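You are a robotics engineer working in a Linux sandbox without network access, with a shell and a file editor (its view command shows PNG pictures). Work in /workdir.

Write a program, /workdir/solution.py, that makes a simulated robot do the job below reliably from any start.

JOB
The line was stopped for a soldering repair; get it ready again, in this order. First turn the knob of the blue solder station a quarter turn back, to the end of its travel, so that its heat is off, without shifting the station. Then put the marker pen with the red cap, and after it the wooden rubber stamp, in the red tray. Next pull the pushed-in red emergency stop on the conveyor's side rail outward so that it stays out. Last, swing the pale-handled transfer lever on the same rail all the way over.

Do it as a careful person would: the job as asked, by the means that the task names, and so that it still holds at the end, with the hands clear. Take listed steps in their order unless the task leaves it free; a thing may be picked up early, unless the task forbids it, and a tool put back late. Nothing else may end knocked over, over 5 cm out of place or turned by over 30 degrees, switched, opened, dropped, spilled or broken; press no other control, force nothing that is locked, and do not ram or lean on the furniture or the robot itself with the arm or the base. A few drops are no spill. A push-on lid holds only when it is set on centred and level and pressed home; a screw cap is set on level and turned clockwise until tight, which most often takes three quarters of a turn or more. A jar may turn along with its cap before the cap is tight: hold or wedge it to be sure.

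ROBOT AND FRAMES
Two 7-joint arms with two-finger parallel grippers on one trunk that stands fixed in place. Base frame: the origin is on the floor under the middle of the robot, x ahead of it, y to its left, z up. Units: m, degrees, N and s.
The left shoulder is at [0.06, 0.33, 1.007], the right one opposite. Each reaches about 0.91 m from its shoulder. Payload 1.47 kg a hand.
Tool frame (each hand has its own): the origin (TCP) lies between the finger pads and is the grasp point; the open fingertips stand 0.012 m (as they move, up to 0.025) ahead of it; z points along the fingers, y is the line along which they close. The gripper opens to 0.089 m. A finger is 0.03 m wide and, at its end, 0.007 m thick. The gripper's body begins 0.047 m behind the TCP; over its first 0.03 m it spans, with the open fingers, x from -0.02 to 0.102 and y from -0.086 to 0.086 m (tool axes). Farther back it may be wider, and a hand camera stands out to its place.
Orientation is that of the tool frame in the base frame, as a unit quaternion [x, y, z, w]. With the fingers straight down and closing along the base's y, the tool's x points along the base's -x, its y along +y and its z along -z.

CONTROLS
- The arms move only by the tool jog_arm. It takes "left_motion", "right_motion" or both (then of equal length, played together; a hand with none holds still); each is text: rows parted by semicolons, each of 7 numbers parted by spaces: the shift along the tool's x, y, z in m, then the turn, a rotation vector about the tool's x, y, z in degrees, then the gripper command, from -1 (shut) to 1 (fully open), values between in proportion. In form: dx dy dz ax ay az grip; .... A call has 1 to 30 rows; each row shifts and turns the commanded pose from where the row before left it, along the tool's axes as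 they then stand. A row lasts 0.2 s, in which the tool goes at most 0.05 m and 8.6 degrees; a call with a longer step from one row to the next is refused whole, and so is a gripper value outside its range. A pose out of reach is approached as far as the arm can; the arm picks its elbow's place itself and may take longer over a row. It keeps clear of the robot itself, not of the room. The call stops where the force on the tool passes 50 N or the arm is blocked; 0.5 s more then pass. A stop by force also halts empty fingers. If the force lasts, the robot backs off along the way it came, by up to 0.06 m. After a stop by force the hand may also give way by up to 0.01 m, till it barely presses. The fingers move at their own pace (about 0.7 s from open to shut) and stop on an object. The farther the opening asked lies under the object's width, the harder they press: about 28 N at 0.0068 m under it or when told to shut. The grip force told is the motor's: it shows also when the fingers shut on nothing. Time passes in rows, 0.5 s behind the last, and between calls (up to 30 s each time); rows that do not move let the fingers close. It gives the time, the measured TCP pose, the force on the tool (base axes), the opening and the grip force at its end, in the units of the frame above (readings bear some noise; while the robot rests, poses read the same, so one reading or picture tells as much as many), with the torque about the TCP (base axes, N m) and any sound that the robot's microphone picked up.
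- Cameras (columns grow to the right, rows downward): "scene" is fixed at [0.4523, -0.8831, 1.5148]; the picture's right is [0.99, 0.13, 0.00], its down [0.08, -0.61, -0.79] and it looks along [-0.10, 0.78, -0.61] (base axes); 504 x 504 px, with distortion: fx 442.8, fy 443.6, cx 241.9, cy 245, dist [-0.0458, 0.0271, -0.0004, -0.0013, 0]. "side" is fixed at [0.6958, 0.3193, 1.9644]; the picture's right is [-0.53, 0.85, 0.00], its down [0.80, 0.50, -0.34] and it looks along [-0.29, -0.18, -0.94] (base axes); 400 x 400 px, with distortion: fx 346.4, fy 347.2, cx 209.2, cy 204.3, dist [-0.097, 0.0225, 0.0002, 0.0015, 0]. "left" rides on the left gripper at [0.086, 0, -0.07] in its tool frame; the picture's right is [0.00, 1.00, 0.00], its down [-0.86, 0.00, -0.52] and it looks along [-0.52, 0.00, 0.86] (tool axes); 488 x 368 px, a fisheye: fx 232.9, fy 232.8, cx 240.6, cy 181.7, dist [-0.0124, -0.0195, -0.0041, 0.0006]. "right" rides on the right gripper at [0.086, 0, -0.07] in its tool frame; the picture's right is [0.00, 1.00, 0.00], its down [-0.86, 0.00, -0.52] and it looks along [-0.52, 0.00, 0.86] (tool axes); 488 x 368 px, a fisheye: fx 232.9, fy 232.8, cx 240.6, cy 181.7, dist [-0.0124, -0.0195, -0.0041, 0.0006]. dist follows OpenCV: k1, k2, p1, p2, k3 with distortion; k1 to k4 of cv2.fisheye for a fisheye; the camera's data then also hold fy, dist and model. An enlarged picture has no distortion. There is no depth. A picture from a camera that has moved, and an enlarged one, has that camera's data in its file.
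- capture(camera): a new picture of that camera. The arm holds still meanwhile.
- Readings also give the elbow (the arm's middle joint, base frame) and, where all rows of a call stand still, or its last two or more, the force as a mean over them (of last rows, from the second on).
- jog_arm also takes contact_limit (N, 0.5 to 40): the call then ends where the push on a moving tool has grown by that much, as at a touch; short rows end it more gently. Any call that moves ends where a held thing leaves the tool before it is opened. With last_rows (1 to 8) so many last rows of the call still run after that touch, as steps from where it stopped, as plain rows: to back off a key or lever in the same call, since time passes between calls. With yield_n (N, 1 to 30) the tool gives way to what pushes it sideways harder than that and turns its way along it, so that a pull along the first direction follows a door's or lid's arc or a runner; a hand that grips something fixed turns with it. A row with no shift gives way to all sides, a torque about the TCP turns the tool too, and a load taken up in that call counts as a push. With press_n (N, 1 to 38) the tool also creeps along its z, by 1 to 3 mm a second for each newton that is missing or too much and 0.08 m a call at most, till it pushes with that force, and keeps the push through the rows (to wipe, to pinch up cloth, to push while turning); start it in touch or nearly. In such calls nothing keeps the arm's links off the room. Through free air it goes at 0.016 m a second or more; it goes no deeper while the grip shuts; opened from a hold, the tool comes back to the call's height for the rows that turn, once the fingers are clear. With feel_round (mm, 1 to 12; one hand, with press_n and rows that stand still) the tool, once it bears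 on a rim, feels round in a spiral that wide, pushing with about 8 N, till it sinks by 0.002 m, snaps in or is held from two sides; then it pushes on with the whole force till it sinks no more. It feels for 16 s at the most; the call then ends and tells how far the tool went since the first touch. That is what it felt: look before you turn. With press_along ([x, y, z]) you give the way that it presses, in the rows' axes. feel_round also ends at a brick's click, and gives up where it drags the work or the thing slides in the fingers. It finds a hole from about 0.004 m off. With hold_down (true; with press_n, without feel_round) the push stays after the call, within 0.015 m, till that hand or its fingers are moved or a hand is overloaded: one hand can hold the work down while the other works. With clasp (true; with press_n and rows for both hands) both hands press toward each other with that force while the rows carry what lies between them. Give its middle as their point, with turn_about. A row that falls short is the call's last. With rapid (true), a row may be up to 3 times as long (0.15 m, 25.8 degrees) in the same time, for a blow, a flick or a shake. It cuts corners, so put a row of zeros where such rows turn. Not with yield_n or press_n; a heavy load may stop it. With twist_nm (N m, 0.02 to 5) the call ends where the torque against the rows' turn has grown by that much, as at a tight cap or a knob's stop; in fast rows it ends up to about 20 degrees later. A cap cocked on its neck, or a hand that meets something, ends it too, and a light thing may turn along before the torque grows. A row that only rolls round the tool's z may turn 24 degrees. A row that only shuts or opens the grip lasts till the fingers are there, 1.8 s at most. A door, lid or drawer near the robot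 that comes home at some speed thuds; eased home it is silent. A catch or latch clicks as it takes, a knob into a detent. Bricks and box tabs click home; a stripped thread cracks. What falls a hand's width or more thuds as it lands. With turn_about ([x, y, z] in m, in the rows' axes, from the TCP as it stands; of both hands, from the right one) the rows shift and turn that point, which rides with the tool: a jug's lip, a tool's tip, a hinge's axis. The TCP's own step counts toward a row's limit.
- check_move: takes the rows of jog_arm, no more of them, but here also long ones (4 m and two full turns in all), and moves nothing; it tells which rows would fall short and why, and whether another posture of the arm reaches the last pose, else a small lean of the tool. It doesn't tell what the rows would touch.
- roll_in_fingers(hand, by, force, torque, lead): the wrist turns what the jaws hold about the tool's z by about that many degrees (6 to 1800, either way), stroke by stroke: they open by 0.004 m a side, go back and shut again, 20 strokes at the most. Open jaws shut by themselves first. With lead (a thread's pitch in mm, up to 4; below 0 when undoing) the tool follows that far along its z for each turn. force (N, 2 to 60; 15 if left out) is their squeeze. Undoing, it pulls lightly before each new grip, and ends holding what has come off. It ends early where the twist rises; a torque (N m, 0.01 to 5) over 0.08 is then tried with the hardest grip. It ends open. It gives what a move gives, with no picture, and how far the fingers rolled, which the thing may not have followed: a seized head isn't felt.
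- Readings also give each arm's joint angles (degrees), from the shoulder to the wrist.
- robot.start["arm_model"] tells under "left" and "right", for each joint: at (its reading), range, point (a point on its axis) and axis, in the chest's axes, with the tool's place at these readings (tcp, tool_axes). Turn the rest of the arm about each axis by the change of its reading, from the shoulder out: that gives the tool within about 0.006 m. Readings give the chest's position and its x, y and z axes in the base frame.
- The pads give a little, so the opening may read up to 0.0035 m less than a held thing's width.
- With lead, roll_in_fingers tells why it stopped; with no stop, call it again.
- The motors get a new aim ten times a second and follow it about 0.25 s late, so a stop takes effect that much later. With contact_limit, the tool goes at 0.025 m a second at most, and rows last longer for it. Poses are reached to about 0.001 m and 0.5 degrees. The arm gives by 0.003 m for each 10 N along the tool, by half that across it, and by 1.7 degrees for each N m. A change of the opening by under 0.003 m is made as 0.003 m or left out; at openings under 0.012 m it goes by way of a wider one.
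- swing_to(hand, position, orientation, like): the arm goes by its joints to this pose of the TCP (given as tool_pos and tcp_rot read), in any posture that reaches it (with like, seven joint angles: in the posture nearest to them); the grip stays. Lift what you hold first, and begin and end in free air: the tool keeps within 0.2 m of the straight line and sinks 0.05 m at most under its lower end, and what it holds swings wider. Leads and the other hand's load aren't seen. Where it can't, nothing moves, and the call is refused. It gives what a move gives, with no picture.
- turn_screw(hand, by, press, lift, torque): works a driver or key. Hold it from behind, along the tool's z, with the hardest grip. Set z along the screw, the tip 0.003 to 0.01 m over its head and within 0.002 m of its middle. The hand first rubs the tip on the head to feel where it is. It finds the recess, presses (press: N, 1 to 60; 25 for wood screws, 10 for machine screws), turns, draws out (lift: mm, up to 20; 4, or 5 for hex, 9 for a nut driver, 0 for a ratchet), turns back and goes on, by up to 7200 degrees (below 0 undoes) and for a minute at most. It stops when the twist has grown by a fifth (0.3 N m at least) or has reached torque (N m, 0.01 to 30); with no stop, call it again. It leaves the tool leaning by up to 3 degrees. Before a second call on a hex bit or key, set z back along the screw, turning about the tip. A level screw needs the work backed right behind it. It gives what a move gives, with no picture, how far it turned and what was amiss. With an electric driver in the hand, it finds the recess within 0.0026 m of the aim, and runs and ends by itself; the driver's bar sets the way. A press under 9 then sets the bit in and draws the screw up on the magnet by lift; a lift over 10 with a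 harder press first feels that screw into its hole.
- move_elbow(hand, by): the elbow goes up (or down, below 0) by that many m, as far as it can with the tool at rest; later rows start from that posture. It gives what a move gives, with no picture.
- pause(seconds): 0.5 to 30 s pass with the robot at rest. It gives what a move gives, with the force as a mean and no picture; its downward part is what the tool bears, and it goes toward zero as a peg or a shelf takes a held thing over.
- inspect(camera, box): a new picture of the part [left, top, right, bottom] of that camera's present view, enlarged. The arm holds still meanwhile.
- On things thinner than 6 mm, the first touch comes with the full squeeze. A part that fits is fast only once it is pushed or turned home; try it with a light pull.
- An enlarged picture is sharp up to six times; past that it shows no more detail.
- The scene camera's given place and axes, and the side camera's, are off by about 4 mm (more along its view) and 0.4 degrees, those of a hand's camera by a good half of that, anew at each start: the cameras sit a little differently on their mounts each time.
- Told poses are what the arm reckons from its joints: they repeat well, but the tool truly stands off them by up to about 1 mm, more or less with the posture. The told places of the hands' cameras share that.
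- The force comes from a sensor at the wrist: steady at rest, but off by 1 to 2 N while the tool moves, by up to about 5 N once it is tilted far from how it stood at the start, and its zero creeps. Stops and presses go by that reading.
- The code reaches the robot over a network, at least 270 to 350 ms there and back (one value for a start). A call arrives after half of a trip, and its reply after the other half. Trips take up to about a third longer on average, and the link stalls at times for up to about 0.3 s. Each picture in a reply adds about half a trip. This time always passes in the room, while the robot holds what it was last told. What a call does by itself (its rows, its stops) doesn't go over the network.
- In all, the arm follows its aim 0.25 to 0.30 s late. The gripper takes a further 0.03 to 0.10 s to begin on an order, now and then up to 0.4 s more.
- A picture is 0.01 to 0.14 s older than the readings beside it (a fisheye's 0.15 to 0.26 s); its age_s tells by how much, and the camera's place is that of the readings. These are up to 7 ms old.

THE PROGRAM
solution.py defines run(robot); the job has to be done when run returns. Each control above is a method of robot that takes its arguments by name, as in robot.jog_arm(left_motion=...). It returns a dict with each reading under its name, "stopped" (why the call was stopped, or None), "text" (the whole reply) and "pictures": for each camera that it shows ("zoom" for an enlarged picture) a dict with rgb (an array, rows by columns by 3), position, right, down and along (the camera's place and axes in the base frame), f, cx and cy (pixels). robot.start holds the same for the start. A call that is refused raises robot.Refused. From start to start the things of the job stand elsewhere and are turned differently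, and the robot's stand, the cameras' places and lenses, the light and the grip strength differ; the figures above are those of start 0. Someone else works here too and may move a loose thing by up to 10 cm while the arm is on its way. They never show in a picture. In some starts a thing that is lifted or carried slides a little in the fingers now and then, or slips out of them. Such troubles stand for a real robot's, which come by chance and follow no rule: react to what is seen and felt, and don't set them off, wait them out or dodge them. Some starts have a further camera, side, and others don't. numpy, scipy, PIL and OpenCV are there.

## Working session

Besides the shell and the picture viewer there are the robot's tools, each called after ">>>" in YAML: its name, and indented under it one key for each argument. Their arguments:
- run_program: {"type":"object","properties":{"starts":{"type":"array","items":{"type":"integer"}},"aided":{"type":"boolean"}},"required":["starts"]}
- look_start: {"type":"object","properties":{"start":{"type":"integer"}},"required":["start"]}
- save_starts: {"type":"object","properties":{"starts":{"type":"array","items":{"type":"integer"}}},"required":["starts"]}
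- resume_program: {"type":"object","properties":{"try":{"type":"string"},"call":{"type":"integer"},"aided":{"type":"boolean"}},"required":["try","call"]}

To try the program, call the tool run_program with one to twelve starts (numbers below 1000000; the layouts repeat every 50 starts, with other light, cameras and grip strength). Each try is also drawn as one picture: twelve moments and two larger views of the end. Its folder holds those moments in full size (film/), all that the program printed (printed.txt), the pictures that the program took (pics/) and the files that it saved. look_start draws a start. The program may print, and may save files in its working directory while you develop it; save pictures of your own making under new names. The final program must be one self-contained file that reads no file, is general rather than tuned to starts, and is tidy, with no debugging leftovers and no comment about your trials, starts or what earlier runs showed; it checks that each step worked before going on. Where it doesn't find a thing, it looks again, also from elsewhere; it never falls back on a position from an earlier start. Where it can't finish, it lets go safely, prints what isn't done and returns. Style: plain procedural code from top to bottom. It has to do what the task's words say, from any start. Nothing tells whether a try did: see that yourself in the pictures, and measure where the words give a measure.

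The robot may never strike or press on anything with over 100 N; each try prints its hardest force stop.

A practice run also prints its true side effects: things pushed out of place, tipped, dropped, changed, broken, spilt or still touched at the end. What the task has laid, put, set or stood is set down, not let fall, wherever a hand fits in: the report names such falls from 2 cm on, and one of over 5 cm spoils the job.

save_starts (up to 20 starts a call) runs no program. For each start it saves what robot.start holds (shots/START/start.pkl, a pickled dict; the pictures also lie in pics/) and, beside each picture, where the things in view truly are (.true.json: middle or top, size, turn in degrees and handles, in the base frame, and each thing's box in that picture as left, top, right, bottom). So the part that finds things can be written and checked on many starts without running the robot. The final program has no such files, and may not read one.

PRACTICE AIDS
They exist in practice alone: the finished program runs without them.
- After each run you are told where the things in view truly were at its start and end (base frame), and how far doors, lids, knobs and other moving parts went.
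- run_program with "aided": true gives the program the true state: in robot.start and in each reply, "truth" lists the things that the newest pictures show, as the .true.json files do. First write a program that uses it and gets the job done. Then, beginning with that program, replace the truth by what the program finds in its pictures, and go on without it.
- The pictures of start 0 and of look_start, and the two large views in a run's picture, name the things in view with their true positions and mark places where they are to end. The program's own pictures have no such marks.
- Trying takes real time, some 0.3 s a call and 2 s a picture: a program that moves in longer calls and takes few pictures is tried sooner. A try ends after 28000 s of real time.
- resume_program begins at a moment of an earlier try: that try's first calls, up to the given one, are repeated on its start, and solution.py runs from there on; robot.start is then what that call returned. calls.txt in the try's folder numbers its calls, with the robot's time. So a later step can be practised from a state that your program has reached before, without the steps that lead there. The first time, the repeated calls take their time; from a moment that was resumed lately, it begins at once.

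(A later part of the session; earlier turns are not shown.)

>>> run_program:
  starts: [1,2,3,5,7,8]
  aided: true

```text
start 1: the program ran to its end; ended at 161 s after 73 calls; force stops 0; side effects: none; picture: runs/008_start1/film.png
truly, at the start (base frame, m): solder station heat knob middle [0.48, 0.528, 0.793], turned to 90.0 degrees (shut 0.0, open 270.0); marker pen middle [0.452, 0.246, 0.774], turned 2.0 degrees; red reject tray top [0.759, 0.115, 0.769], turned -167.0 degrees; rubber stamp middle [0.492, 0.054, 0.803], turned -169.0 degrees; emergency stop middle [0.35, -0.43, 0.774], slid to 0.012 (shut 0.0, open 0.012); transfer lever middle [0.338, -0.21, 0.822], turned to 0.0 degrees (shut 0.0, open 50.0); red reject tray middle [0.759, 0.115, 0.79], turned -167.0 degrees; solder station middle [0.562, 0.48, 0.833], turned -90.0 degrees
truly, at the end (base frame, m): solder station heat knob middle [0.48, 0.527, 0.793], turned to 0.0 degrees (shut 0.0, open 270.0); marker pen middle [0.745, 0.113, 0.778], turned -28.0 degrees; red reject tray top [0.759, 0.115, 0.769], turned -167.0 degrees; rubber stamp middle [0.717, 0.084, 0.807], turned 166.0 degrees; emergency stop middle [0.35, -0.43, 0.786], slid to 0.0001 (shut 0.0, open 0.012); transfer lever middle [0.338, -0.117, 0.779], turned to 49.6 degrees (shut 0.0, open 50.0); solder station middle [0.562, 0.48, 0.833], turned -90.0 degrees; small axial fan middle [0.62, 0.87, 0.843], turned 110.0 degrees
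truly, parts that move: solder station heat knob turns from 0 (shut) to 270 (open) degrees: 90 at the start, -0 to 90 on the way, 0 at the end; emergency stop slides from 0 (shut) to 12 (open) mm: 12 at the start, -0 to 12 on the way, 0.1 at the end; transfer lever turns from 0 (shut) to 50 (open) degrees: 0 at the start, 0 to 49.6 on the way, 49.6 at the end; fan impeller turns from 0 (shut) to 360 (open) degrees: -0 at the start, -0 to -0 on the way, -0 at the end
, -32, 150, 28, 48, 37]
 56 t128.9 r jog_a r2 set_fingers<pull_stop p[0.3503, -0.4316, 0.797] F[-1.8, -0.3, 0.6] w0.0540 J[0, -1, -32, 150, 28, 48, 37]
 57 t131.4 r jog_a r8 pull_stop p[0.3505, -0.4319, 0.8092] F[-0.1, -2.5, -6.5] w0.0540 J[0, -4, -32, 150, 25, 50, 39] heard: click TRUTH stop=[[0.35, -0.43, 0.786], -0.0]
 58 t133.6 r jog_a r2 set_fingers<pull_stop p[0.3504, -0.4318, 0.8092] F[0.6, 0.7, 0.5] w0.0744 J[0, -4, -32, 150, 25, 50, 40] TRUTH stop=[[0.35, -0.43, 0.786], 0.0001]
 59 t134.9 r jog_a r2 reach<pull_stop p[0.3511, -0.4573, 0.8496] F[0.9, 0.7, 0.6] w0.0744 J[-3, -8, -33, 146, 18, 57, 43]
 60 capture look<pull_stop
       confirm emergency stop [ 0.3508 -0.4315  0.798 ] yaw 90.0 err [ 0.8 -1.5] like 0.96
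Done: pull the emergency stop out
 61 t137.4 r jog_a r5 reach<withdraw<swing p[0.3516, -0.5101, 0.9638] F[0.8, 0.6, 0.3] w0.0584 J[-7, -13, -34, 129, 12, 78, 47]
 62 t139.4 r swing r1 swing<measure<swing_lever p[0.3301, -0.33, 1.0235] F[0.1, 0.0, 0.5] w0.0584 J[-2, -42, 2, 143, 1, 79, 89]
 63 capture look<find<measure
       spot emergency stop [ 0.3521 -0.432   0.784 ] yaw 91.0 err [ 2.1 -2. ] like 1.00
       spot lever [ 0.3388 -0.209   0.699 ] yaw 1.0 err [0.8 1. ] like 0.95
 64 t142.3 r jog_a r6 reach<measure<swing_lever p[0.3384, -0.2089, 0.9564] F[0.4, -0.1, 0.4] w0.0584 J[6, -34, 16, 148, 10, 65, 104]
 65 capture look<measure<swing_lever
       confirm lever [ 0.3388 -0.2101  0.699 ] yaw -2.3 err [ 0.8 -0.1] like 0.94
 66 t144.3 r jog_a r2 reach<swing_lever p[0.3392, -0.2102, 0.9121] F[0.1, -0.2, 0.6] w0.0584 J[6, -31, 17, 154, 10, 57, 104]
 67 t147.6 r jog_a r12 swing_lever p[0.3392, -0.2102, 0.8669] F[0.0, -0.2, 0.4] w0.0584 J[5, -25, 19, 158, 11, 47, 104]
 68 t149.9 r jog_a r2 set_fingers<swing_lever p[0.338, -0.2098, 0.8667] F[-7.2, -0.6, 4.4] w0.0292 J[5, -25, 19, 158, 11, 47, 104]
 69 t154.7 r jog_a r19 swing_lever p[0.3381, -0.0816, 0.8071] F[1.8, -2.4, 0.8] w0.0292 J[14, 24, 41, 122, -35, 76, 167] heard: click TRUTH lever=[[0.338, -0.117, 0.779], 49.6]
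 70 t156.6 r jog_a r2 set_fingers<swing_lever p[0.3372, -0.0818, 0.8071] F[-1.0, -1.1, -0.1] w0.0588 J[14, 24, 41, 122, -35, 75, 167]
 71 t158.8 r jog_a r6 reach<withdraw<swing_lever p[0.335, 0.0068, 0.9339] F[-0.9, -1.4, 0.4] w0.0588 J[23, 26, 45, 97, -29, 99, 164]
 72 capture look<swing_lever
       lever_angle 49
 73 t160.8 r jog_a r3 reach<withdraw<swing_lever p[0.3342, 0.042, 0.9839] F[-1.2, -1.0, 0.3] w0.0588 J[30, 30, 44, 82, -30, 110, 164]
Done: swing the lever over

start 2: the program ran to its end; ended at 160 s after 75 calls; force stops 0; side effects: none; picture: runs/008_start2/film.png
truly, at the start (base frame, m): solder station heat knob middle [0.43, 0.528, 0.793], turned to 90.0 degrees (shut 0.0, open 270.0); marker pen middle [0.368, 0.127, 0.774], turned 124.0 degrees; red reject tray top [0.853, 0.193, 0.769], turned -141.0 degrees; rubber stamp middle [0.496, 0.169, 0.803], turned 6.0 degrees; emergency stop middle [0.3, -0.43, 0.774], slid to 0.012 (shut 0.0, open 0.012); transfer lever middle [0.288, -0.21, 0.822], turned to 0.0 degrees (shut 0.0, open 50.0); solder station middle [0.512, 0.48, 0.833], turned -90.0 degrees
truly, at the end (base frame, m): solder station heat knob middle [0.429, 0.526, 0.793], turned to 0.0 degrees (shut 0.0, open 270.0); marker pen middle [0.845, 0.187, 0.778], turned 179.0 degrees; red reject tray top [0.853, 0.193, 0.769], turned -141.0 degrees; rubber stamp middle [0.862, 0.232, 0.807], turned 9.0 degrees; emergency stop middle [0.3, -0.43, 0.786], slid to 0.0 (shut 0.0, open 0.012); transfer lever middle [0.288, -0.117, 0.779], turned to 49.9 degrees (shut 0.0, open 50.0); solder station middle [0.511, 0.48, 0.833], turned -90.0 degrees; small axial fan middle [0.57, 0.87, 0.843], turned 110.0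 degrees
truly, parts that move: solder station heat knob turns from 0 (shut) to 270 (open) degrees: 90 at the start, -0 to 90.1 on the way, 0 at the end; emergency stop slides from 0 (shut) to 12 (open) mm: 12 at the start, -0 to 12 on the way, 0 at the end; transfer lever turns from 0 (shut) to 50 (open) degrees: 0 at the start, 0 to 49.9 on the way, 49.9 at the end; fan impeller turns from 0 (shut) to 360 (open) degrees: -0 at the start, -0 to -0 on the way, -0 at the end
-0.   0.1  0.1]
 59 t133.0 r jog_a r2 reach<pull_stop p[0.3045, -0.4551, 0.8546] F[0.3, 0.0, -0.5] w0.0743 J[-5, -19, -36, 153, 10, 58, 45]
       settle NOT ARRIVED by [1.5862 0.0885 3.3821] [-0.2 -0.1 -0.1]
 60 t134.1 r jog_a r1 reach<pull_stop p[0.3037, -0.4556, 0.851] F[0.0, -0.2, -0.3] w0.0743 J[-5, -18, -36, 153, 11, 58, 44]
 61 capture look<pull_stop
       confirm emergency stop [ 0.3029 -0.4304  0.7966] yaw 90.0 err [ 2.9 -0.4] like 0.93
Done: pull the emergency stop out
 62 t136.5 r jog_a r5 reach<withdraw<swing p[0.303, -0.5095, 0.9651] F[0.3, 0.1, -0.4] w0.0584 J[-9, -22, -36, 135, 6, 80, 47]
 63 t138.4 r swing r1 swing<measure<swing_lever p[0.3302, -0.3298, 1.026] F[0.0, -0.2, -0.4] w0.0584 J[-2, -42, 1, 142, 1, 80, 89]
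 64 capture look<find<measure
       spot emergency stop [ 0.3021 -0.4313  0.7856] yaw 90.0 err [ 2.1 -1.3] like 1.00
       spot lever [ 0.2919 -0.2102  0.7006] yaw 0.5 err [ 3.9 -0.2] like 0.82
 65 t141.0 r jog_a r6 reach<measure<swing_lever p[0.2916, -0.2102, 0.9583] F[0.1, -0.1, -0.3] w0.0584 J[6, -45, 18, 154, 13, 71, 105]
 66 capture look<measure<swing_lever
       confirm lever [ 0.291  -0.2086  0.6976] yaw 1.1 err [3.  1.4] like 0.84
 67 t142.8 r jog_a r2 reach<swing_lever p[0.2917, -0.2089, 0.9109] F[-0.1, 0.1, -0.1] w0.0584 J[8, -42, 19, 160, 14, 61, 105]
 68 t146.2 r jog_a r12 swing_lever p[0.2911, -0.2087, 0.866] F[0.2, -0.2, -0.3] w0.0584 J[8, -37, 21, 165, 16, 51, 105]
 69 t147.8 r jog_a r2 set_fingers<swing_lever p[0.2883, -0.209, 0.8655] F[-8.5, -0.6, 3.5] w0.0296 J[8, -38, 21, 166, 16, 51, 105]
 70 t152.5 r jog_a r19 swing_lever p[0.2884, -0.0808, 0.8046] F[-5.2, -1.6, 0.3] w0.0292 J[9, 23, 51, 128, -34, 76, 174] heard: click TRUTH lever=[[0.288, -0.117, 0.779], 49.9]
 71 t154.6 r jog_a r2 set_fingers<swing_lever p[0.2883, -0.0807, 0.8045] F[0.0, 0.2, 0.1] w0.0588 J[9, 23, 51, 128, -34, 76, 174]
       settle NOT ARRIVED by [-2.707  -0.8352 -1.0758] [-0.3 -0.1 -0.1]
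 72 t156.9 r jog_a r7 reach<withdraw<swing_lever p[0.2905, 0.0122, 0.9372] F[0.0, 0.0, -0.3] w0.0588 J[19, 25, 54, 101, -28, 100, 171]
       settle NOT ARRIVED by [ 2.3476 -0.0247  1.6125] [ 0.5  0.2 -0. ]
 73 t158.0 r jog_a r1 reach<withdraw<swing_lever p[0.2891, 0.0125, 0.936] F[-0.2, 0.1, -0.1] w0.0588 J[20, 26, 54, 100, -28, 100, 171]
 74 capture look<swing_lever
       lever_angle 49
 75 t160.0 r jog_a r3 reach<withdraw<swing_lever p[0.2894, 0.0477, 0.9852] F[-0.1, 0.4, -0.4] w0.0588 J[28, 30, 52, 86, -29, 111, 171]
Done: swing the lever over

start 3: the program ran to its end; ended at 163 s after 73 calls; force stops 0; side effects: none; picture: runs/008_start3/film.png
truly, at the start (base frame, m): solder station heat knob middle [0.431, 0.578, 0.793], turned to 90.0 degrees (shut 0.0, open 270.0); marker pen middle [0.455, 0.273, 0.774], turned -157.0 degrees; red reject tray top [0.716, 0.492, 0.769], turned -19.0 degrees; rubber stamp middle [0.511, 0.114, 0.803], turned 138.0 degrees; emergency stop middle [0.3, -0.38, 0.774], slid to 0.012 (shut 0.0, open 0.012); transfer lever middle [0.288, -0.16, 0.822], turned to 0.0 degrees (shut 0.0, open 50.0); solder station middle [0.512, 0.53, 0.833], turned -90.0 degrees
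truly, at the end (base frame, m): solder station heat knob middle [0.43, 0.576, 0.793], turned to 0.0 degrees (shut 0.0, open 270.0); marker pen middle [0.714, 0.483, 0.778], turned -179.0 degrees; red reject tray top [0.716, 0.492, 0.769], turned -19.0 degrees; rubber stamp middle [0.675, 0.53, 0.807], turned 162.0 degrees; emergency stop middle [0.3, -0.38, 0.786], slid to 0.0 (shut 0.0, open 0.012); transfer lever middle [0.288, -0.067, 0.779], turned to 49.5 degrees (shut 0.0, open 50.0); solder station middle [0.512, 0.529, 0.833], turned -90.0 degrees; red reject tray middle [0.716, 0.492, 0.79], turned -19.0 degrees
truly, parts that move: solder station heat knob turns from 0 (shut) to 270 (open) degrees: 90 at the start, -0 to 90 on the way, 0 at the end; emergency stop slides from 0 (shut) to 12 (open) mm: 12 at the start, 0 to 12 on the way, 0 at the end; transfer lever turns from 0 (shut) to 50 (open) degrees: 0 at the start, 0 to 49.5 on the way, 49.5 at the end; fan impeller turns from 0 (shut) to 360 (open) degrees: -0 at the start, -0 to -0 on the way, -0 at the end
.3783, 0.8082] F[0.4, 0.2, -2.2] w0.0540 J[3, -20, -33, 165, 16, 45, 50] STOPPED stopped in row 8 (right hand): the force on the tool changed by as much as was asked; the commanded pose now lies on the row's line, as far along as the tool got heard: click TRUTH stop=[[0.3, -0.38, 0.786], 0.0]
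       settle NOT ARRIVED by [-0.6889  0.0585 -3.0769] [-0.2 -0.  -0. ]
 58 t136.3 r jog_a r2 set_fingers<pull_stop p[0.3, -0.3783, 0.8082] F[0.5, -0.3, -0.1] w0.0756 J[3, -20, -32, 165, 16, 45, 50]
 59 t137.6 r jog_a r2 reach<pull_stop p[0.3006, -0.4042, 0.8511] F[0.4, -0.4, 0.1] w0.0756 J[-3, -26, -32, 160, 10, 56, 53]
 60 capture look<pull_stop
       confirm emergency stop [ 0.3007 -0.3784  0.7973] yaw 90.0 err [0.7 1.6] like 0.97
Done: pull the emergency stop out
 61 t140.1 r jog_a r5 reach<withdraw<swing p[0.3007, -0.4577, 0.9649] F[0.6, -0.6, -0.2] w0.0583 J[-8, -31, -31, 142, 6, 79, 55]
 62 t141.9 r swing r1 swing<measure<swing_lever p[0.3296, -0.3295, 1.0256] F[0.2, -0.2, 0.3] w0.0583 J[-2, -42, 1, 143, 1, 79, 89]
 63 capture look<find<measure
       spot emergency stop [ 0.2991 -0.3774  0.7855] yaw 90.0 err [-0.9  2.6] like 0.99
       spot lever [ 0.289  -0.1595  0.7005] yaw -2.5 err [1.  0.5] like 0.81
 64 t145.1 r jog_a r8 reach<measure<swing_lever p[0.289, -0.1598, 0.9586] F[0.3, -0.2, 0.4] w0.0583 J[9, -41, 24, 150, 16, 69, 111]
 65 capture look<measure<swing_lever
       confirm lever [ 0.2889 -0.1585  0.6993] yaw -3.1 err [0.9 1.5] like 0.81
 66 t147.0 r jog_a r2 reach<swing_lever p[0.2885, -0.1585, 0.9122] F[0.0, -0.1, 0.2] w0.0583 J[10, -38, 26, 156, 18, 60, 111]
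 67 t150.4 r jog_a r12 swing_lever p[0.2888, -0.1586, 0.8673] F[0.3, 0.0, 0.2] w0.0583 J[9, -32, 29, 161, 20, 50, 111]
 68 t152.2 r jog_a r2 set_fingers<swing_lever p[0.2878, -0.1588, 0.8673] F[-3.4, -0.6, 0.9] w0.0293 J[9, -32, 29, 161, 20, 50, 111]
 69 t156.9 r jog_a r19 swing_lever p[0.2879, -0.0304, 0.8066] F[-3.6, -1.8, 0.4] w0.0293 J[20, 30, 46, 117, -33, 81, 176] heard: click TRUTH lever=[[0.288, -0.067, 0.779], 49.5]
 70 t158.5 r jog_a r2 set_fingers<swing_lever p[0.2886, -0.0298, 0.8075] F[0.1, 0.0, 0.2] w0.0583 J[20, 30, 46, 117, -33, 81, 176]
 71 t160.6 r jog_a r6 reach<withdraw<swing_lever p[0.2884, 0.0599, 0.9361] F[0.3, 0.1, 0.1] w0.0583 J[31, 33, 47, 88, -30, 105, 173]
 72 capture look<swing_lever
       lever_angle 49
 73 t162.8 r jog_a r3 reach<withdraw<swing_lever p[0.289, 0.0946, 0.9854] F[0.2, 0.0, 0.3] w0.0583 J[40, 38, 45, 71, -31, 116, 172]
Done: swing the lever over

start 5: the program ran to its end; ended at 136 s after 68 calls; force stops 0; side effects: transfer valve lever was not taken as far as it goes; picture: runs/008_start5/film.png
truly, at the start (base frame, m): solder station heat knob middle [0.38, 0.528, 0.793], turned to 90.0 degrees (shut 0.0, open 270.0); marker pen middle [0.46, 0.165, 0.774], turned -6.0 degrees; red reject tray top [0.668, 0.093, 0.769], turned 155.0 degrees; rubber stamp middle [0.5, 0.053, 0.803], turned 60.0 degrees; emergency stop middle [0.25, -0.43, 0.774], slid to 0.012 (shut 0.0, open 0.012); transfer lever middle [0.238, -0.21, 0.822], turned to 0.0 degrees (shut 0.0, open 50.0); red reject tray middle [0.668, 0.093, 0.79], turned 155.0 degrees; solder station middle [0.462, 0.48, 0.833], turned -90.0 degrees
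truly, at the end (base frame, m): solder station heat knob middle [0.38, 0.528, 0.793], turned to 0.0 degrees (shut 0.0, open 270.0); marker pen middle [0.664, 0.081, 0.778], turned -5.0 degrees; red reject tray top [0.668, 0.093, 0.769], turned 155.0 degrees; rubber stamp middle [0.635, 0.138, 0.807], turned 154.0 degrees; emergency stop middle [0.25, -0.43, 0.786], slid to 0.0 (shut 0.0, open 0.012); transfer lever middle [0.238, -0.21, 0.822], turned to 0.0 degrees (shut 0.0, open 50.0); solder station middle [0.462, 0.48, 0.833], turned -90.0 degrees; small axial fan middle [0.52, 0.87, 0.843], turned 110.0 degrees
truly, parts that move: solder station heat knob turns from 0 (shut) to 270 (open) degrees: 90 at the start, -0 to 90.2 on the way, 0 at the end; emergency stop slides from 0 (shut) to 12 (open) mm: 12 at the start, -0 to 12 on the way, 0 at the end; transfer lever turns from 0 (shut) to 50 (open) degrees: 0 at the start, 0 to 0 on the way, 0 at the end; fan impeller turns from 0 (shut) to 360 (open) degrees: -0 at the start, -0 to -0 on the way, -0 at the end
 [ 0.2519 -0.4302  0.7855] yaw 89.1 err [ 1.9 -0.2] like 0.96
 54 t113.4 r jog_a r1 reach<pull_stop p[0.2518, -0.4467, 0.8326] F[-0.6, -0.4, -0.4] w0.0748 J[-8, -28, -42, 162, 0, 56, 47]
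 55 t116.5 r jog_a r11 pull_stop p[0.2516, -0.4303, 0.7965] F[-0.6, -0.4, -0.2] w0.0748 J[-4, -22, -44, 166, 4, 47, 44]
 56 t118.1 r jog_a r2 set_fingers<pull_stop p[0.25, -0.4304, 0.7965] F[-5.6, -4.0, 1.1] w0.0545 J[-4, -22, -44, 166, 4, 48, 44]
 57 t120.6 r jog_a r8 pull_stop p[0.2498, -0.4302, 0.8089] F[-6.3, -5.2, -5.9] w0.0539 J[-6, -25, -42, 166, 2, 51, 46] heard: click TRUTH stop=[[0.25, -0.43, 0.786], -0.0]
 58 t122.8 r jog_a r2 set_fingers<pull_stop p[0.2498, -0.4302, 0.8089] F[-0.5, -0.5, -0.5] w0.0745 J[-6, -25, -42, 166, 2, 51, 46]
       settle NOT ARRIVED by [-2.0773 -0.0327 -2.8519] [0.  0.  0.7]
 59 t124.1 r jog_a r2 reach<pull_stop p[0.2527, -0.4558, 0.8544] F[-0.5, -0.4, -0.4] w0.0745 J[-10, -30, -40, 160, 0, 61, 49]
       settle NOT ARRIVED by [1.4865 0.0908 3.2696] [-0.3 -0.1 -0.6]
 60 t125.1 r jog_a r1 reach<pull_stop p[0.2512, -0.4558, 0.8511] F[-0.5, -0.5, -0.2] w0.0745 J[-10, -29, -40, 160, 0, 61, 48]
 61 capture look<pull_stop
       confirm emergency stop [ 0.2519 -0.4302  0.7973] yaw 89.1 err [ 1.9 -0.2] like 0.96
Done: pull the emergency stop out
 62 t127.4 r jog_a r5 reach<withdraw<swing p[0.25, -0.5096, 0.9649] F[-0.4, -0.3, -0.6] w0.0583 J[-11, -32, -39, 140, -1, 83, 49]
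 63 t129.2 r swing r1 swing<measure<swing_lever p[0.3299, -0.3291, 1.0262] F[-0.8, -0.6, -0.3] w0.0583 J[-1, -42, 1, 143, 1, 79, 89]
 64 capture look<find<measure
       spot emergency stop [ 0.2482 -0.4332  0.7855] yaw 90.0 err [-1.8 -3.2] like 1.00
       spot lever [ 0.0219 -0.3597  0.7005] yaw 0.0 err [-216.1 -149.7] like 0.55
 65 t131.8 r jog_a r12 reach<measure<swing_lever p[0.1909, -0.3434, 0.9946] F[-0.4, -0.6, -0.3] w0.0583 J[-2, -78, -2, 160, -2, 97, 87]
       settle NOT ARRIVED by [169.0039  16.2982  36.1   ] [ 0.  -0.2  0.1]
 66 t132.8 r jog_a r7 reach<measure<swing_lever p[0.1913, -0.3434, 0.995] F[-0.3, -0.5, -0.4] w0.0583 J[-2, -77, -2, 160, -2, 97, 87]
       settle NOT ARRIVED by [169.4039  16.2982  36.5   ] [-0.2 -0.   0.1]
Stopped: the right arm can't get where it should. Not done: swing the lever over
 67 t134.2 l jog_a r2 set_fingers<stand_down p[0.591, 0.4724, 1.0256] F[0.1, 0.2, -0.4] w0.0589 J[-17, 3, 2, 109, 0, 54, 0]
 68 t135.7 r jog_a r2 set_fingers<stand_down p[0.1915, -0.3431, 0.9949] F[-0.3, -0.6, -0.3] w0.0737 J[-2, -77, -2, 160, -2, 97, 87]

start 7: the program ran to its end; ended at 157 s after 74 calls; force stops 0; side effects: none; picture: runs/008_start7/film.png
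truly, at the start (base frame, m): solder station heat knob middle [0.381, 0.478, 0.793], turned to 90.0 degrees (shut 0.0, open 270.0); marker pen middle [0.416, 0.154, 0.774], turned 4.0 degrees; red reject tray top [0.617, 0.113, 0.769], turned -62.0 degrees; rubber stamp middle [0.43, -0.001, 0.803], turned -8.0 degrees; emergency stop middle [0.25, -0.48, 0.774], slid to 0.012 (shut 0.0, open 0.012); transfer lever middle [0.238, -0.26, 0.822], turned to 0.0 degrees (shut 0.0, open 50.0); red reject tray middle [0.617, 0.113, 0.79], turned -62.0 degrees
truly, at the end (base frame, m): solder station heat knob middle [0.38, 0.476, 0.793], turned to 0.0 degrees (shut 0.0, open 270.0); marker pen middle [0.61, 0.106, 0.778], turned -42.0 degrees; red reject tray top [0.617, 0.113, 0.769], turned -62.0 degrees; rubber stamp middle [0.617, 0.174, 0.807], turned 122.0 degrees; emergency stop middle [0.25, -0.48, 0.786], slid to 0.0 (shut 0.0, open 0.012); transfer lever middle [0.238, -0.167, 0.779], turned to 49.7 degrees (shut 0.0, open 50.0); solder station middle [0.462, 0.429, 0.833], turned -90.0 degrees; small axial fan middle [0.52, 0.82, 0.843], turned 110.0 degrees; fan impeller middle [0.52, 0.82, 0.811], turned to -0.0 degrees (shut 0.0, open 360.0); red reject tray middle [0.617, 0.113, 0.79], turned -62.0 degrees
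truly, parts that move: solder station heat knob turns from 0 (shut) to 270 (open) degrees: 90 at the start, -0 to 90.2 on the way, 0 at the end; emergency stop slides from 0 (shut) to 12 (open) mm: 12 at the start, -0 to 12 on the way, 0 at the end; transfer lever turns from 0 (shut) to 50 (open) degrees: 0 at the start, 0 to 49.7 on the way, 49.7 at the end; fan impeller turns from 0 (shut) to 360 (open) degrees: -0 at the start, -0 to -0 on the way, -0 at the end
 w0.0539 J[-4, -17, -49, 158, 4, 52, 38] heard: click TRUTH stop=[[0.25, -0.48, 0.786], -0.0]
 58 t129.9 r jog_a r2 set_fingers<pull_stop p[0.25, -0.4801, 0.8086] F[0.6, 0.0, -0.2] w0.0757 J[-4, -17, -49, 158, 4, 52, 37]
       settle NOT ARRIVED by [-0.3471 -0.2461 -2.8269] [ 0. -0. -0.]
 59 t131.2 r jog_a r2 reach<pull_stop p[0.2491, -0.5054, 0.8513] F[0.3, -0.2, 0.0] w0.0757 J[-8, -21, -47, 152, 1, 62, 40]
       settle NOT ARRIVED by [0.0991 0.56   3.4946] [-0.3 -0.1 -0.1]
 60 t132.3 r jog_a r1 reach<pull_stop p[0.2493, -0.5061, 0.8464] F[0.7, -0.3, 0.0] w0.0757 J[-7, -20, -48, 152, 2, 61, 39]
 61 capture look<pull_stop
       confirm emergency stop [ 0.2503 -0.4799  0.7977] yaw 90.0 err [0.3 0.1] like 0.92
Done: pull the emergency stop out
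 62 t134.8 r jog_a r5 reach<withdraw<swing p[0.2489, -0.5597, 0.9611] F[0.5, -0.2, -0.1] w0.0583 J[-10, -23, -46, 133, 0, 83, 40]
 63 t136.8 r swing r1 swing<measure<swing_lever p[0.3296, -0.3295, 1.0215] F[0.5, -0.3, 0.1] w0.0583 J[-2, -42, 2, 143, 1, 79, 89]
 64 capture look<find<measure
       spot emergency stop [ 0.246  -0.4799  0.7822] yaw 90.0 err [-4.   0.1] like 1.00
       spot lever [ 0.2388 -0.2577  0.6972] yaw -6.0 err [0.8 2.3] like 0.89
 65 t139.6 r jog_a r6 reach<measure<swing_lever p[0.2386, -0.2577, 0.9552] F[0.4, -0.4, 0.0] w0.0583 J[6, -63, 12, 163, 11, 80, 100]
 66 capture look<measure<swing_lever
       confirm lever [ 0.2391 -0.2591  0.6982] yaw -6.9 err [1.1 0.9] like 0.87
 67 t141.4 r jog_a r2 reach<swing_lever p[0.239, -0.2593, 0.9113] F[0.3, -0.3, -0.1] w0.0583 J[7, -63, 14, 170, 13, 73, 100]
 68 t144.8 r jog_a r12 swing_lever p[0.2391, -0.259, 0.8662] F[0.4, -0.2, -0.2] w0.0583 J[8, -60, 16, 176, 15, 64, 100]
 69 t146.4 r jog_a r2 set_fingers<swing_lever p[0.2378, -0.2593, 0.8665] F[-4.5, 0.1, 1.9] w0.0293 J[8, -60, 16, 176, 15, 64, 100]
 70 t151.1 r jog_a r19 swing_lever p[0.2378, -0.1308, 0.806] F[-4.2, -0.9, -0.2] w0.0293 J[-10, 12, 71, 143, -28, 70, 173] heard: click TRUTH lever=[[0.238, -0.167, 0.779], 49.7]
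 71 t153.2 r jog_a r2 set_fingers<swing_lever p[0.2377, -0.1307, 0.8058] F[0.3, -0.4, -0.2] w0.0583 J[-10, 12, 71, 143, -28, 70, 173]
 72 t155.3 r jog_a r6 reach<withdraw<swing_lever p[0.2384, -0.0421, 0.9324] F[0.3, -0.2, -0.4] w0.0583 J[-3, 13, 74, 118, -21, 93, 170]
 73 capture look<swing_lever
       lever_angle 49
 74 t157.3 r jog_a r3 reach<withdraw<swing_lever p[0.2397, -0.0069, 0.9817] F[0.5, -0.3, -0.3] w0.0589 J[8, 17, 68, 105, -22, 104, 172]
Done: swing the lever over

start 8: the program ran to its end; ended at 156 s after 74 calls; force stops 0; side effects: none; picture: runs/008_start8/film.png
truly, at the start (base frame, m): solder station heat knob middle [0.38, 0.478, 0.793], turned to 90.0 degrees (shut 0.0, open 270.0); marker pen middle [0.373, 0.035, 0.774], turned 119.0 degrees; red reject tray top [0.682, 0.366, 0.769], turned 55.0 degrees; rubber stamp middle [0.591, 0.057, 0.803], turned -152.0 degrees; emergency stop middle [0.25, -0.48, 0.774], slid to 0.012 (shut 0.0, open 0.012); transfer lever middle [0.238, -0.26, 0.822], turned to 0.0 degrees (shut 0.0, open 50.0); solder station middle [0.462, 0.43, 0.833], turned -90.0 degrees; red reject tray middle [0.682, 0.366, 0.79], turned 55.0 degrees
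truly, at the end (base frame, m): solder station heat knob middle [0.38, 0.477, 0.793], turned to 0.0 degrees (shut 0.0, open 270.0); marker pen middle [0.691, 0.382, 0.778], turned -164.0 degrees; red reject tray top [0.682, 0.366, 0.769], turned 55.0 degrees; rubber stamp middle [0.666, 0.319, 0.807], turned 179.0 degrees; emergency stop middle [0.25, -0.48, 0.786], slid to 0.0 (shut 0.0, open 0.012); transfer lever middle [0.238, -0.167, 0.779], turned to 49.9 degrees (shut 0.0, open 50.0); solder station middle [0.461, 0.43, 0.833], turned -90.0 degrees; red reject tray middle [0.682, 0.366, 0.79], turned 55.0 degrees; small axial fan middle [0.52, 0.82, 0.843], turned 110.0 degrees; fan impeller middle [0.52, 0.82, 0.811], turned to -0.0 degrees (shut 0.0, open 360.0)
truly, parts that move: solder station heat knob turns from 0 (shut) to 270 (open) degrees: 90 at the start, -0 to 90.1 on the way, 0 at the end; emergency stop slides from 0 (shut) to 12 (open) mm: 12 at the start, -0 to 12 on the way, 0 at the end; transfer lever turns from 0 (shut) to 50 (open) degrees: 0 at the start, 0 to 49.9 on the way, 49.9 at the end; fan impeller turns from 0 (shut) to 360 (open) degrees: -0 at the start, -0 to -0 on the way, -0 at the end
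eard: click TRUTH stop=[[0.25, -0.48, 0.786], -0.0]
 58 t128.3 r jog_a r2 set_fingers<pull_stop p[0.25, -0.4796, 0.809] F[-0.7, 0.1, -0.1] w0.0745 J[-4, -17, -48, 158, 4, 52, 37]
 59 t129.5 r jog_a r2 reach<pull_stop p[0.2477, -0.5081, 0.8491] F[-0.5, 0.3, -0.3] w0.0745 J[-8, -20, -48, 152, 1, 62, 38]
 60 capture look<pull_stop
       confirm emergency stop [ 0.2488 -0.48    0.7971] yaw 90.6 err [-1.2  0. ] like 0.97
Done: pull the emergency stop out
 61 t131.8 r jog_a r5 reach<withdraw<swing p[0.2475, -0.5606, 0.9632] F[-0.5, 0.1, -0.3] w0.0583 J[-10, -23, -45, 133, 0, 83, 40]
 62 t133.7 r swing r1 swing<measure<swing_lever p[0.3302, -0.3298, 1.0234] F[0.0, 0.1, 0.4] w0.0583 J[-1, -42, 1, 143, 1, 79, 89]
 63 capture look<find<measure
       spot emergency stop [ 0.2443 -0.4827  0.7834] yaw 90.5 err [-5.7 -2.7] like 1.00
       spot lever [ 0.2349 -0.2603  0.6984] yaw -1.0 err [-3.1 -0.3] like 0.81
 64 t136.4 r jog_a r6 reach<measure<swing_lever p[0.2348, -0.2608, 0.9559] F[0.0, 0.5, 0.2] w0.0583 J[6, -65, 12, 163, 11, 81, 99]
 65 capture look<measure<swing_lever
       confirm lever [ 0.2364 -0.2618  0.6984] yaw -0.7 err [-1.6 -1.8] like 0.81
 66 t138.1 r jog_a r2 reach<swing_lever p[0.2363, -0.2622, 0.9117] F[0.0, 0.2, 0.2] w0.0583 J[8, -64, 13, 170, 12, 74, 99]
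 67 t141.5 r jog_a r12 swing_lever p[0.2364, -0.2623, 0.8666] F[0.3, 0.3, -0.1] w0.0583 J[9, -61, 15, 177, 14, 65, 99]
 68 t143.6 r jog_a r2 set_fingers<swing_lever p[0.2378, -0.2619, 0.8669] F[4.8, 0.2, 1.3] w0.0293 J[9, -61, 15, 177, 14, 64, 99] TRUTH lever=[[0.238, -0.26, 0.822], 0.1]
 69 t148.2 r jog_a r19 swing_lever p[0.2378, -0.132, 0.8073] F[5.1, 2.0, 1.7] w0.0293 J[-10, 11, 71, 143, -28, 70, 172] heard: click TRUTH lever=[[0.238, -0.167, 0.779], 49.9]
 70 t150.3 r jog_a r2 set_fingers<swing_lever p[0.2378, -0.1319, 0.8073] F[0.3, -0.1, 0.4] w0.0587 J[-10, 11, 71, 143, -28, 70, 172]
       settle NOT ARRIVED by [2.4769 1.2329 0.9492] [-0.3 -0.4 -0.3]
 71 t152.5 r jog_a r6 reach<withdraw<swing_lever p[0.2347, -0.0443, 0.9327] F[0.8, 0.7, 0.0] w0.0587 J[-5, 11, 76, 120, -20, 93, 169]
 72 capture look<swing_lever
       lever_angle 49
 73 t154.4 r jog_a r3 reach<withdraw<swing_lever p[0.2344, -0.0096, 0.9832] F[0.5, 0.4, 0.4] w0.0587 J[7, 16, 69, 106, -21, 103, 171]
       settle NOT ARRIVED by [-1.8527 -2.5069 -0.1625] [0.4 0.2 0.3]
 74 t155.4 r jog_a r1 reach<withdraw<swing_lever p[0.2358, -0.0071, 0.983] F[0.6, 0.2, 0.1] w0.0587 J[9, 17, 68, 105, -22, 104, 173]
Done: swing the lever over
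```

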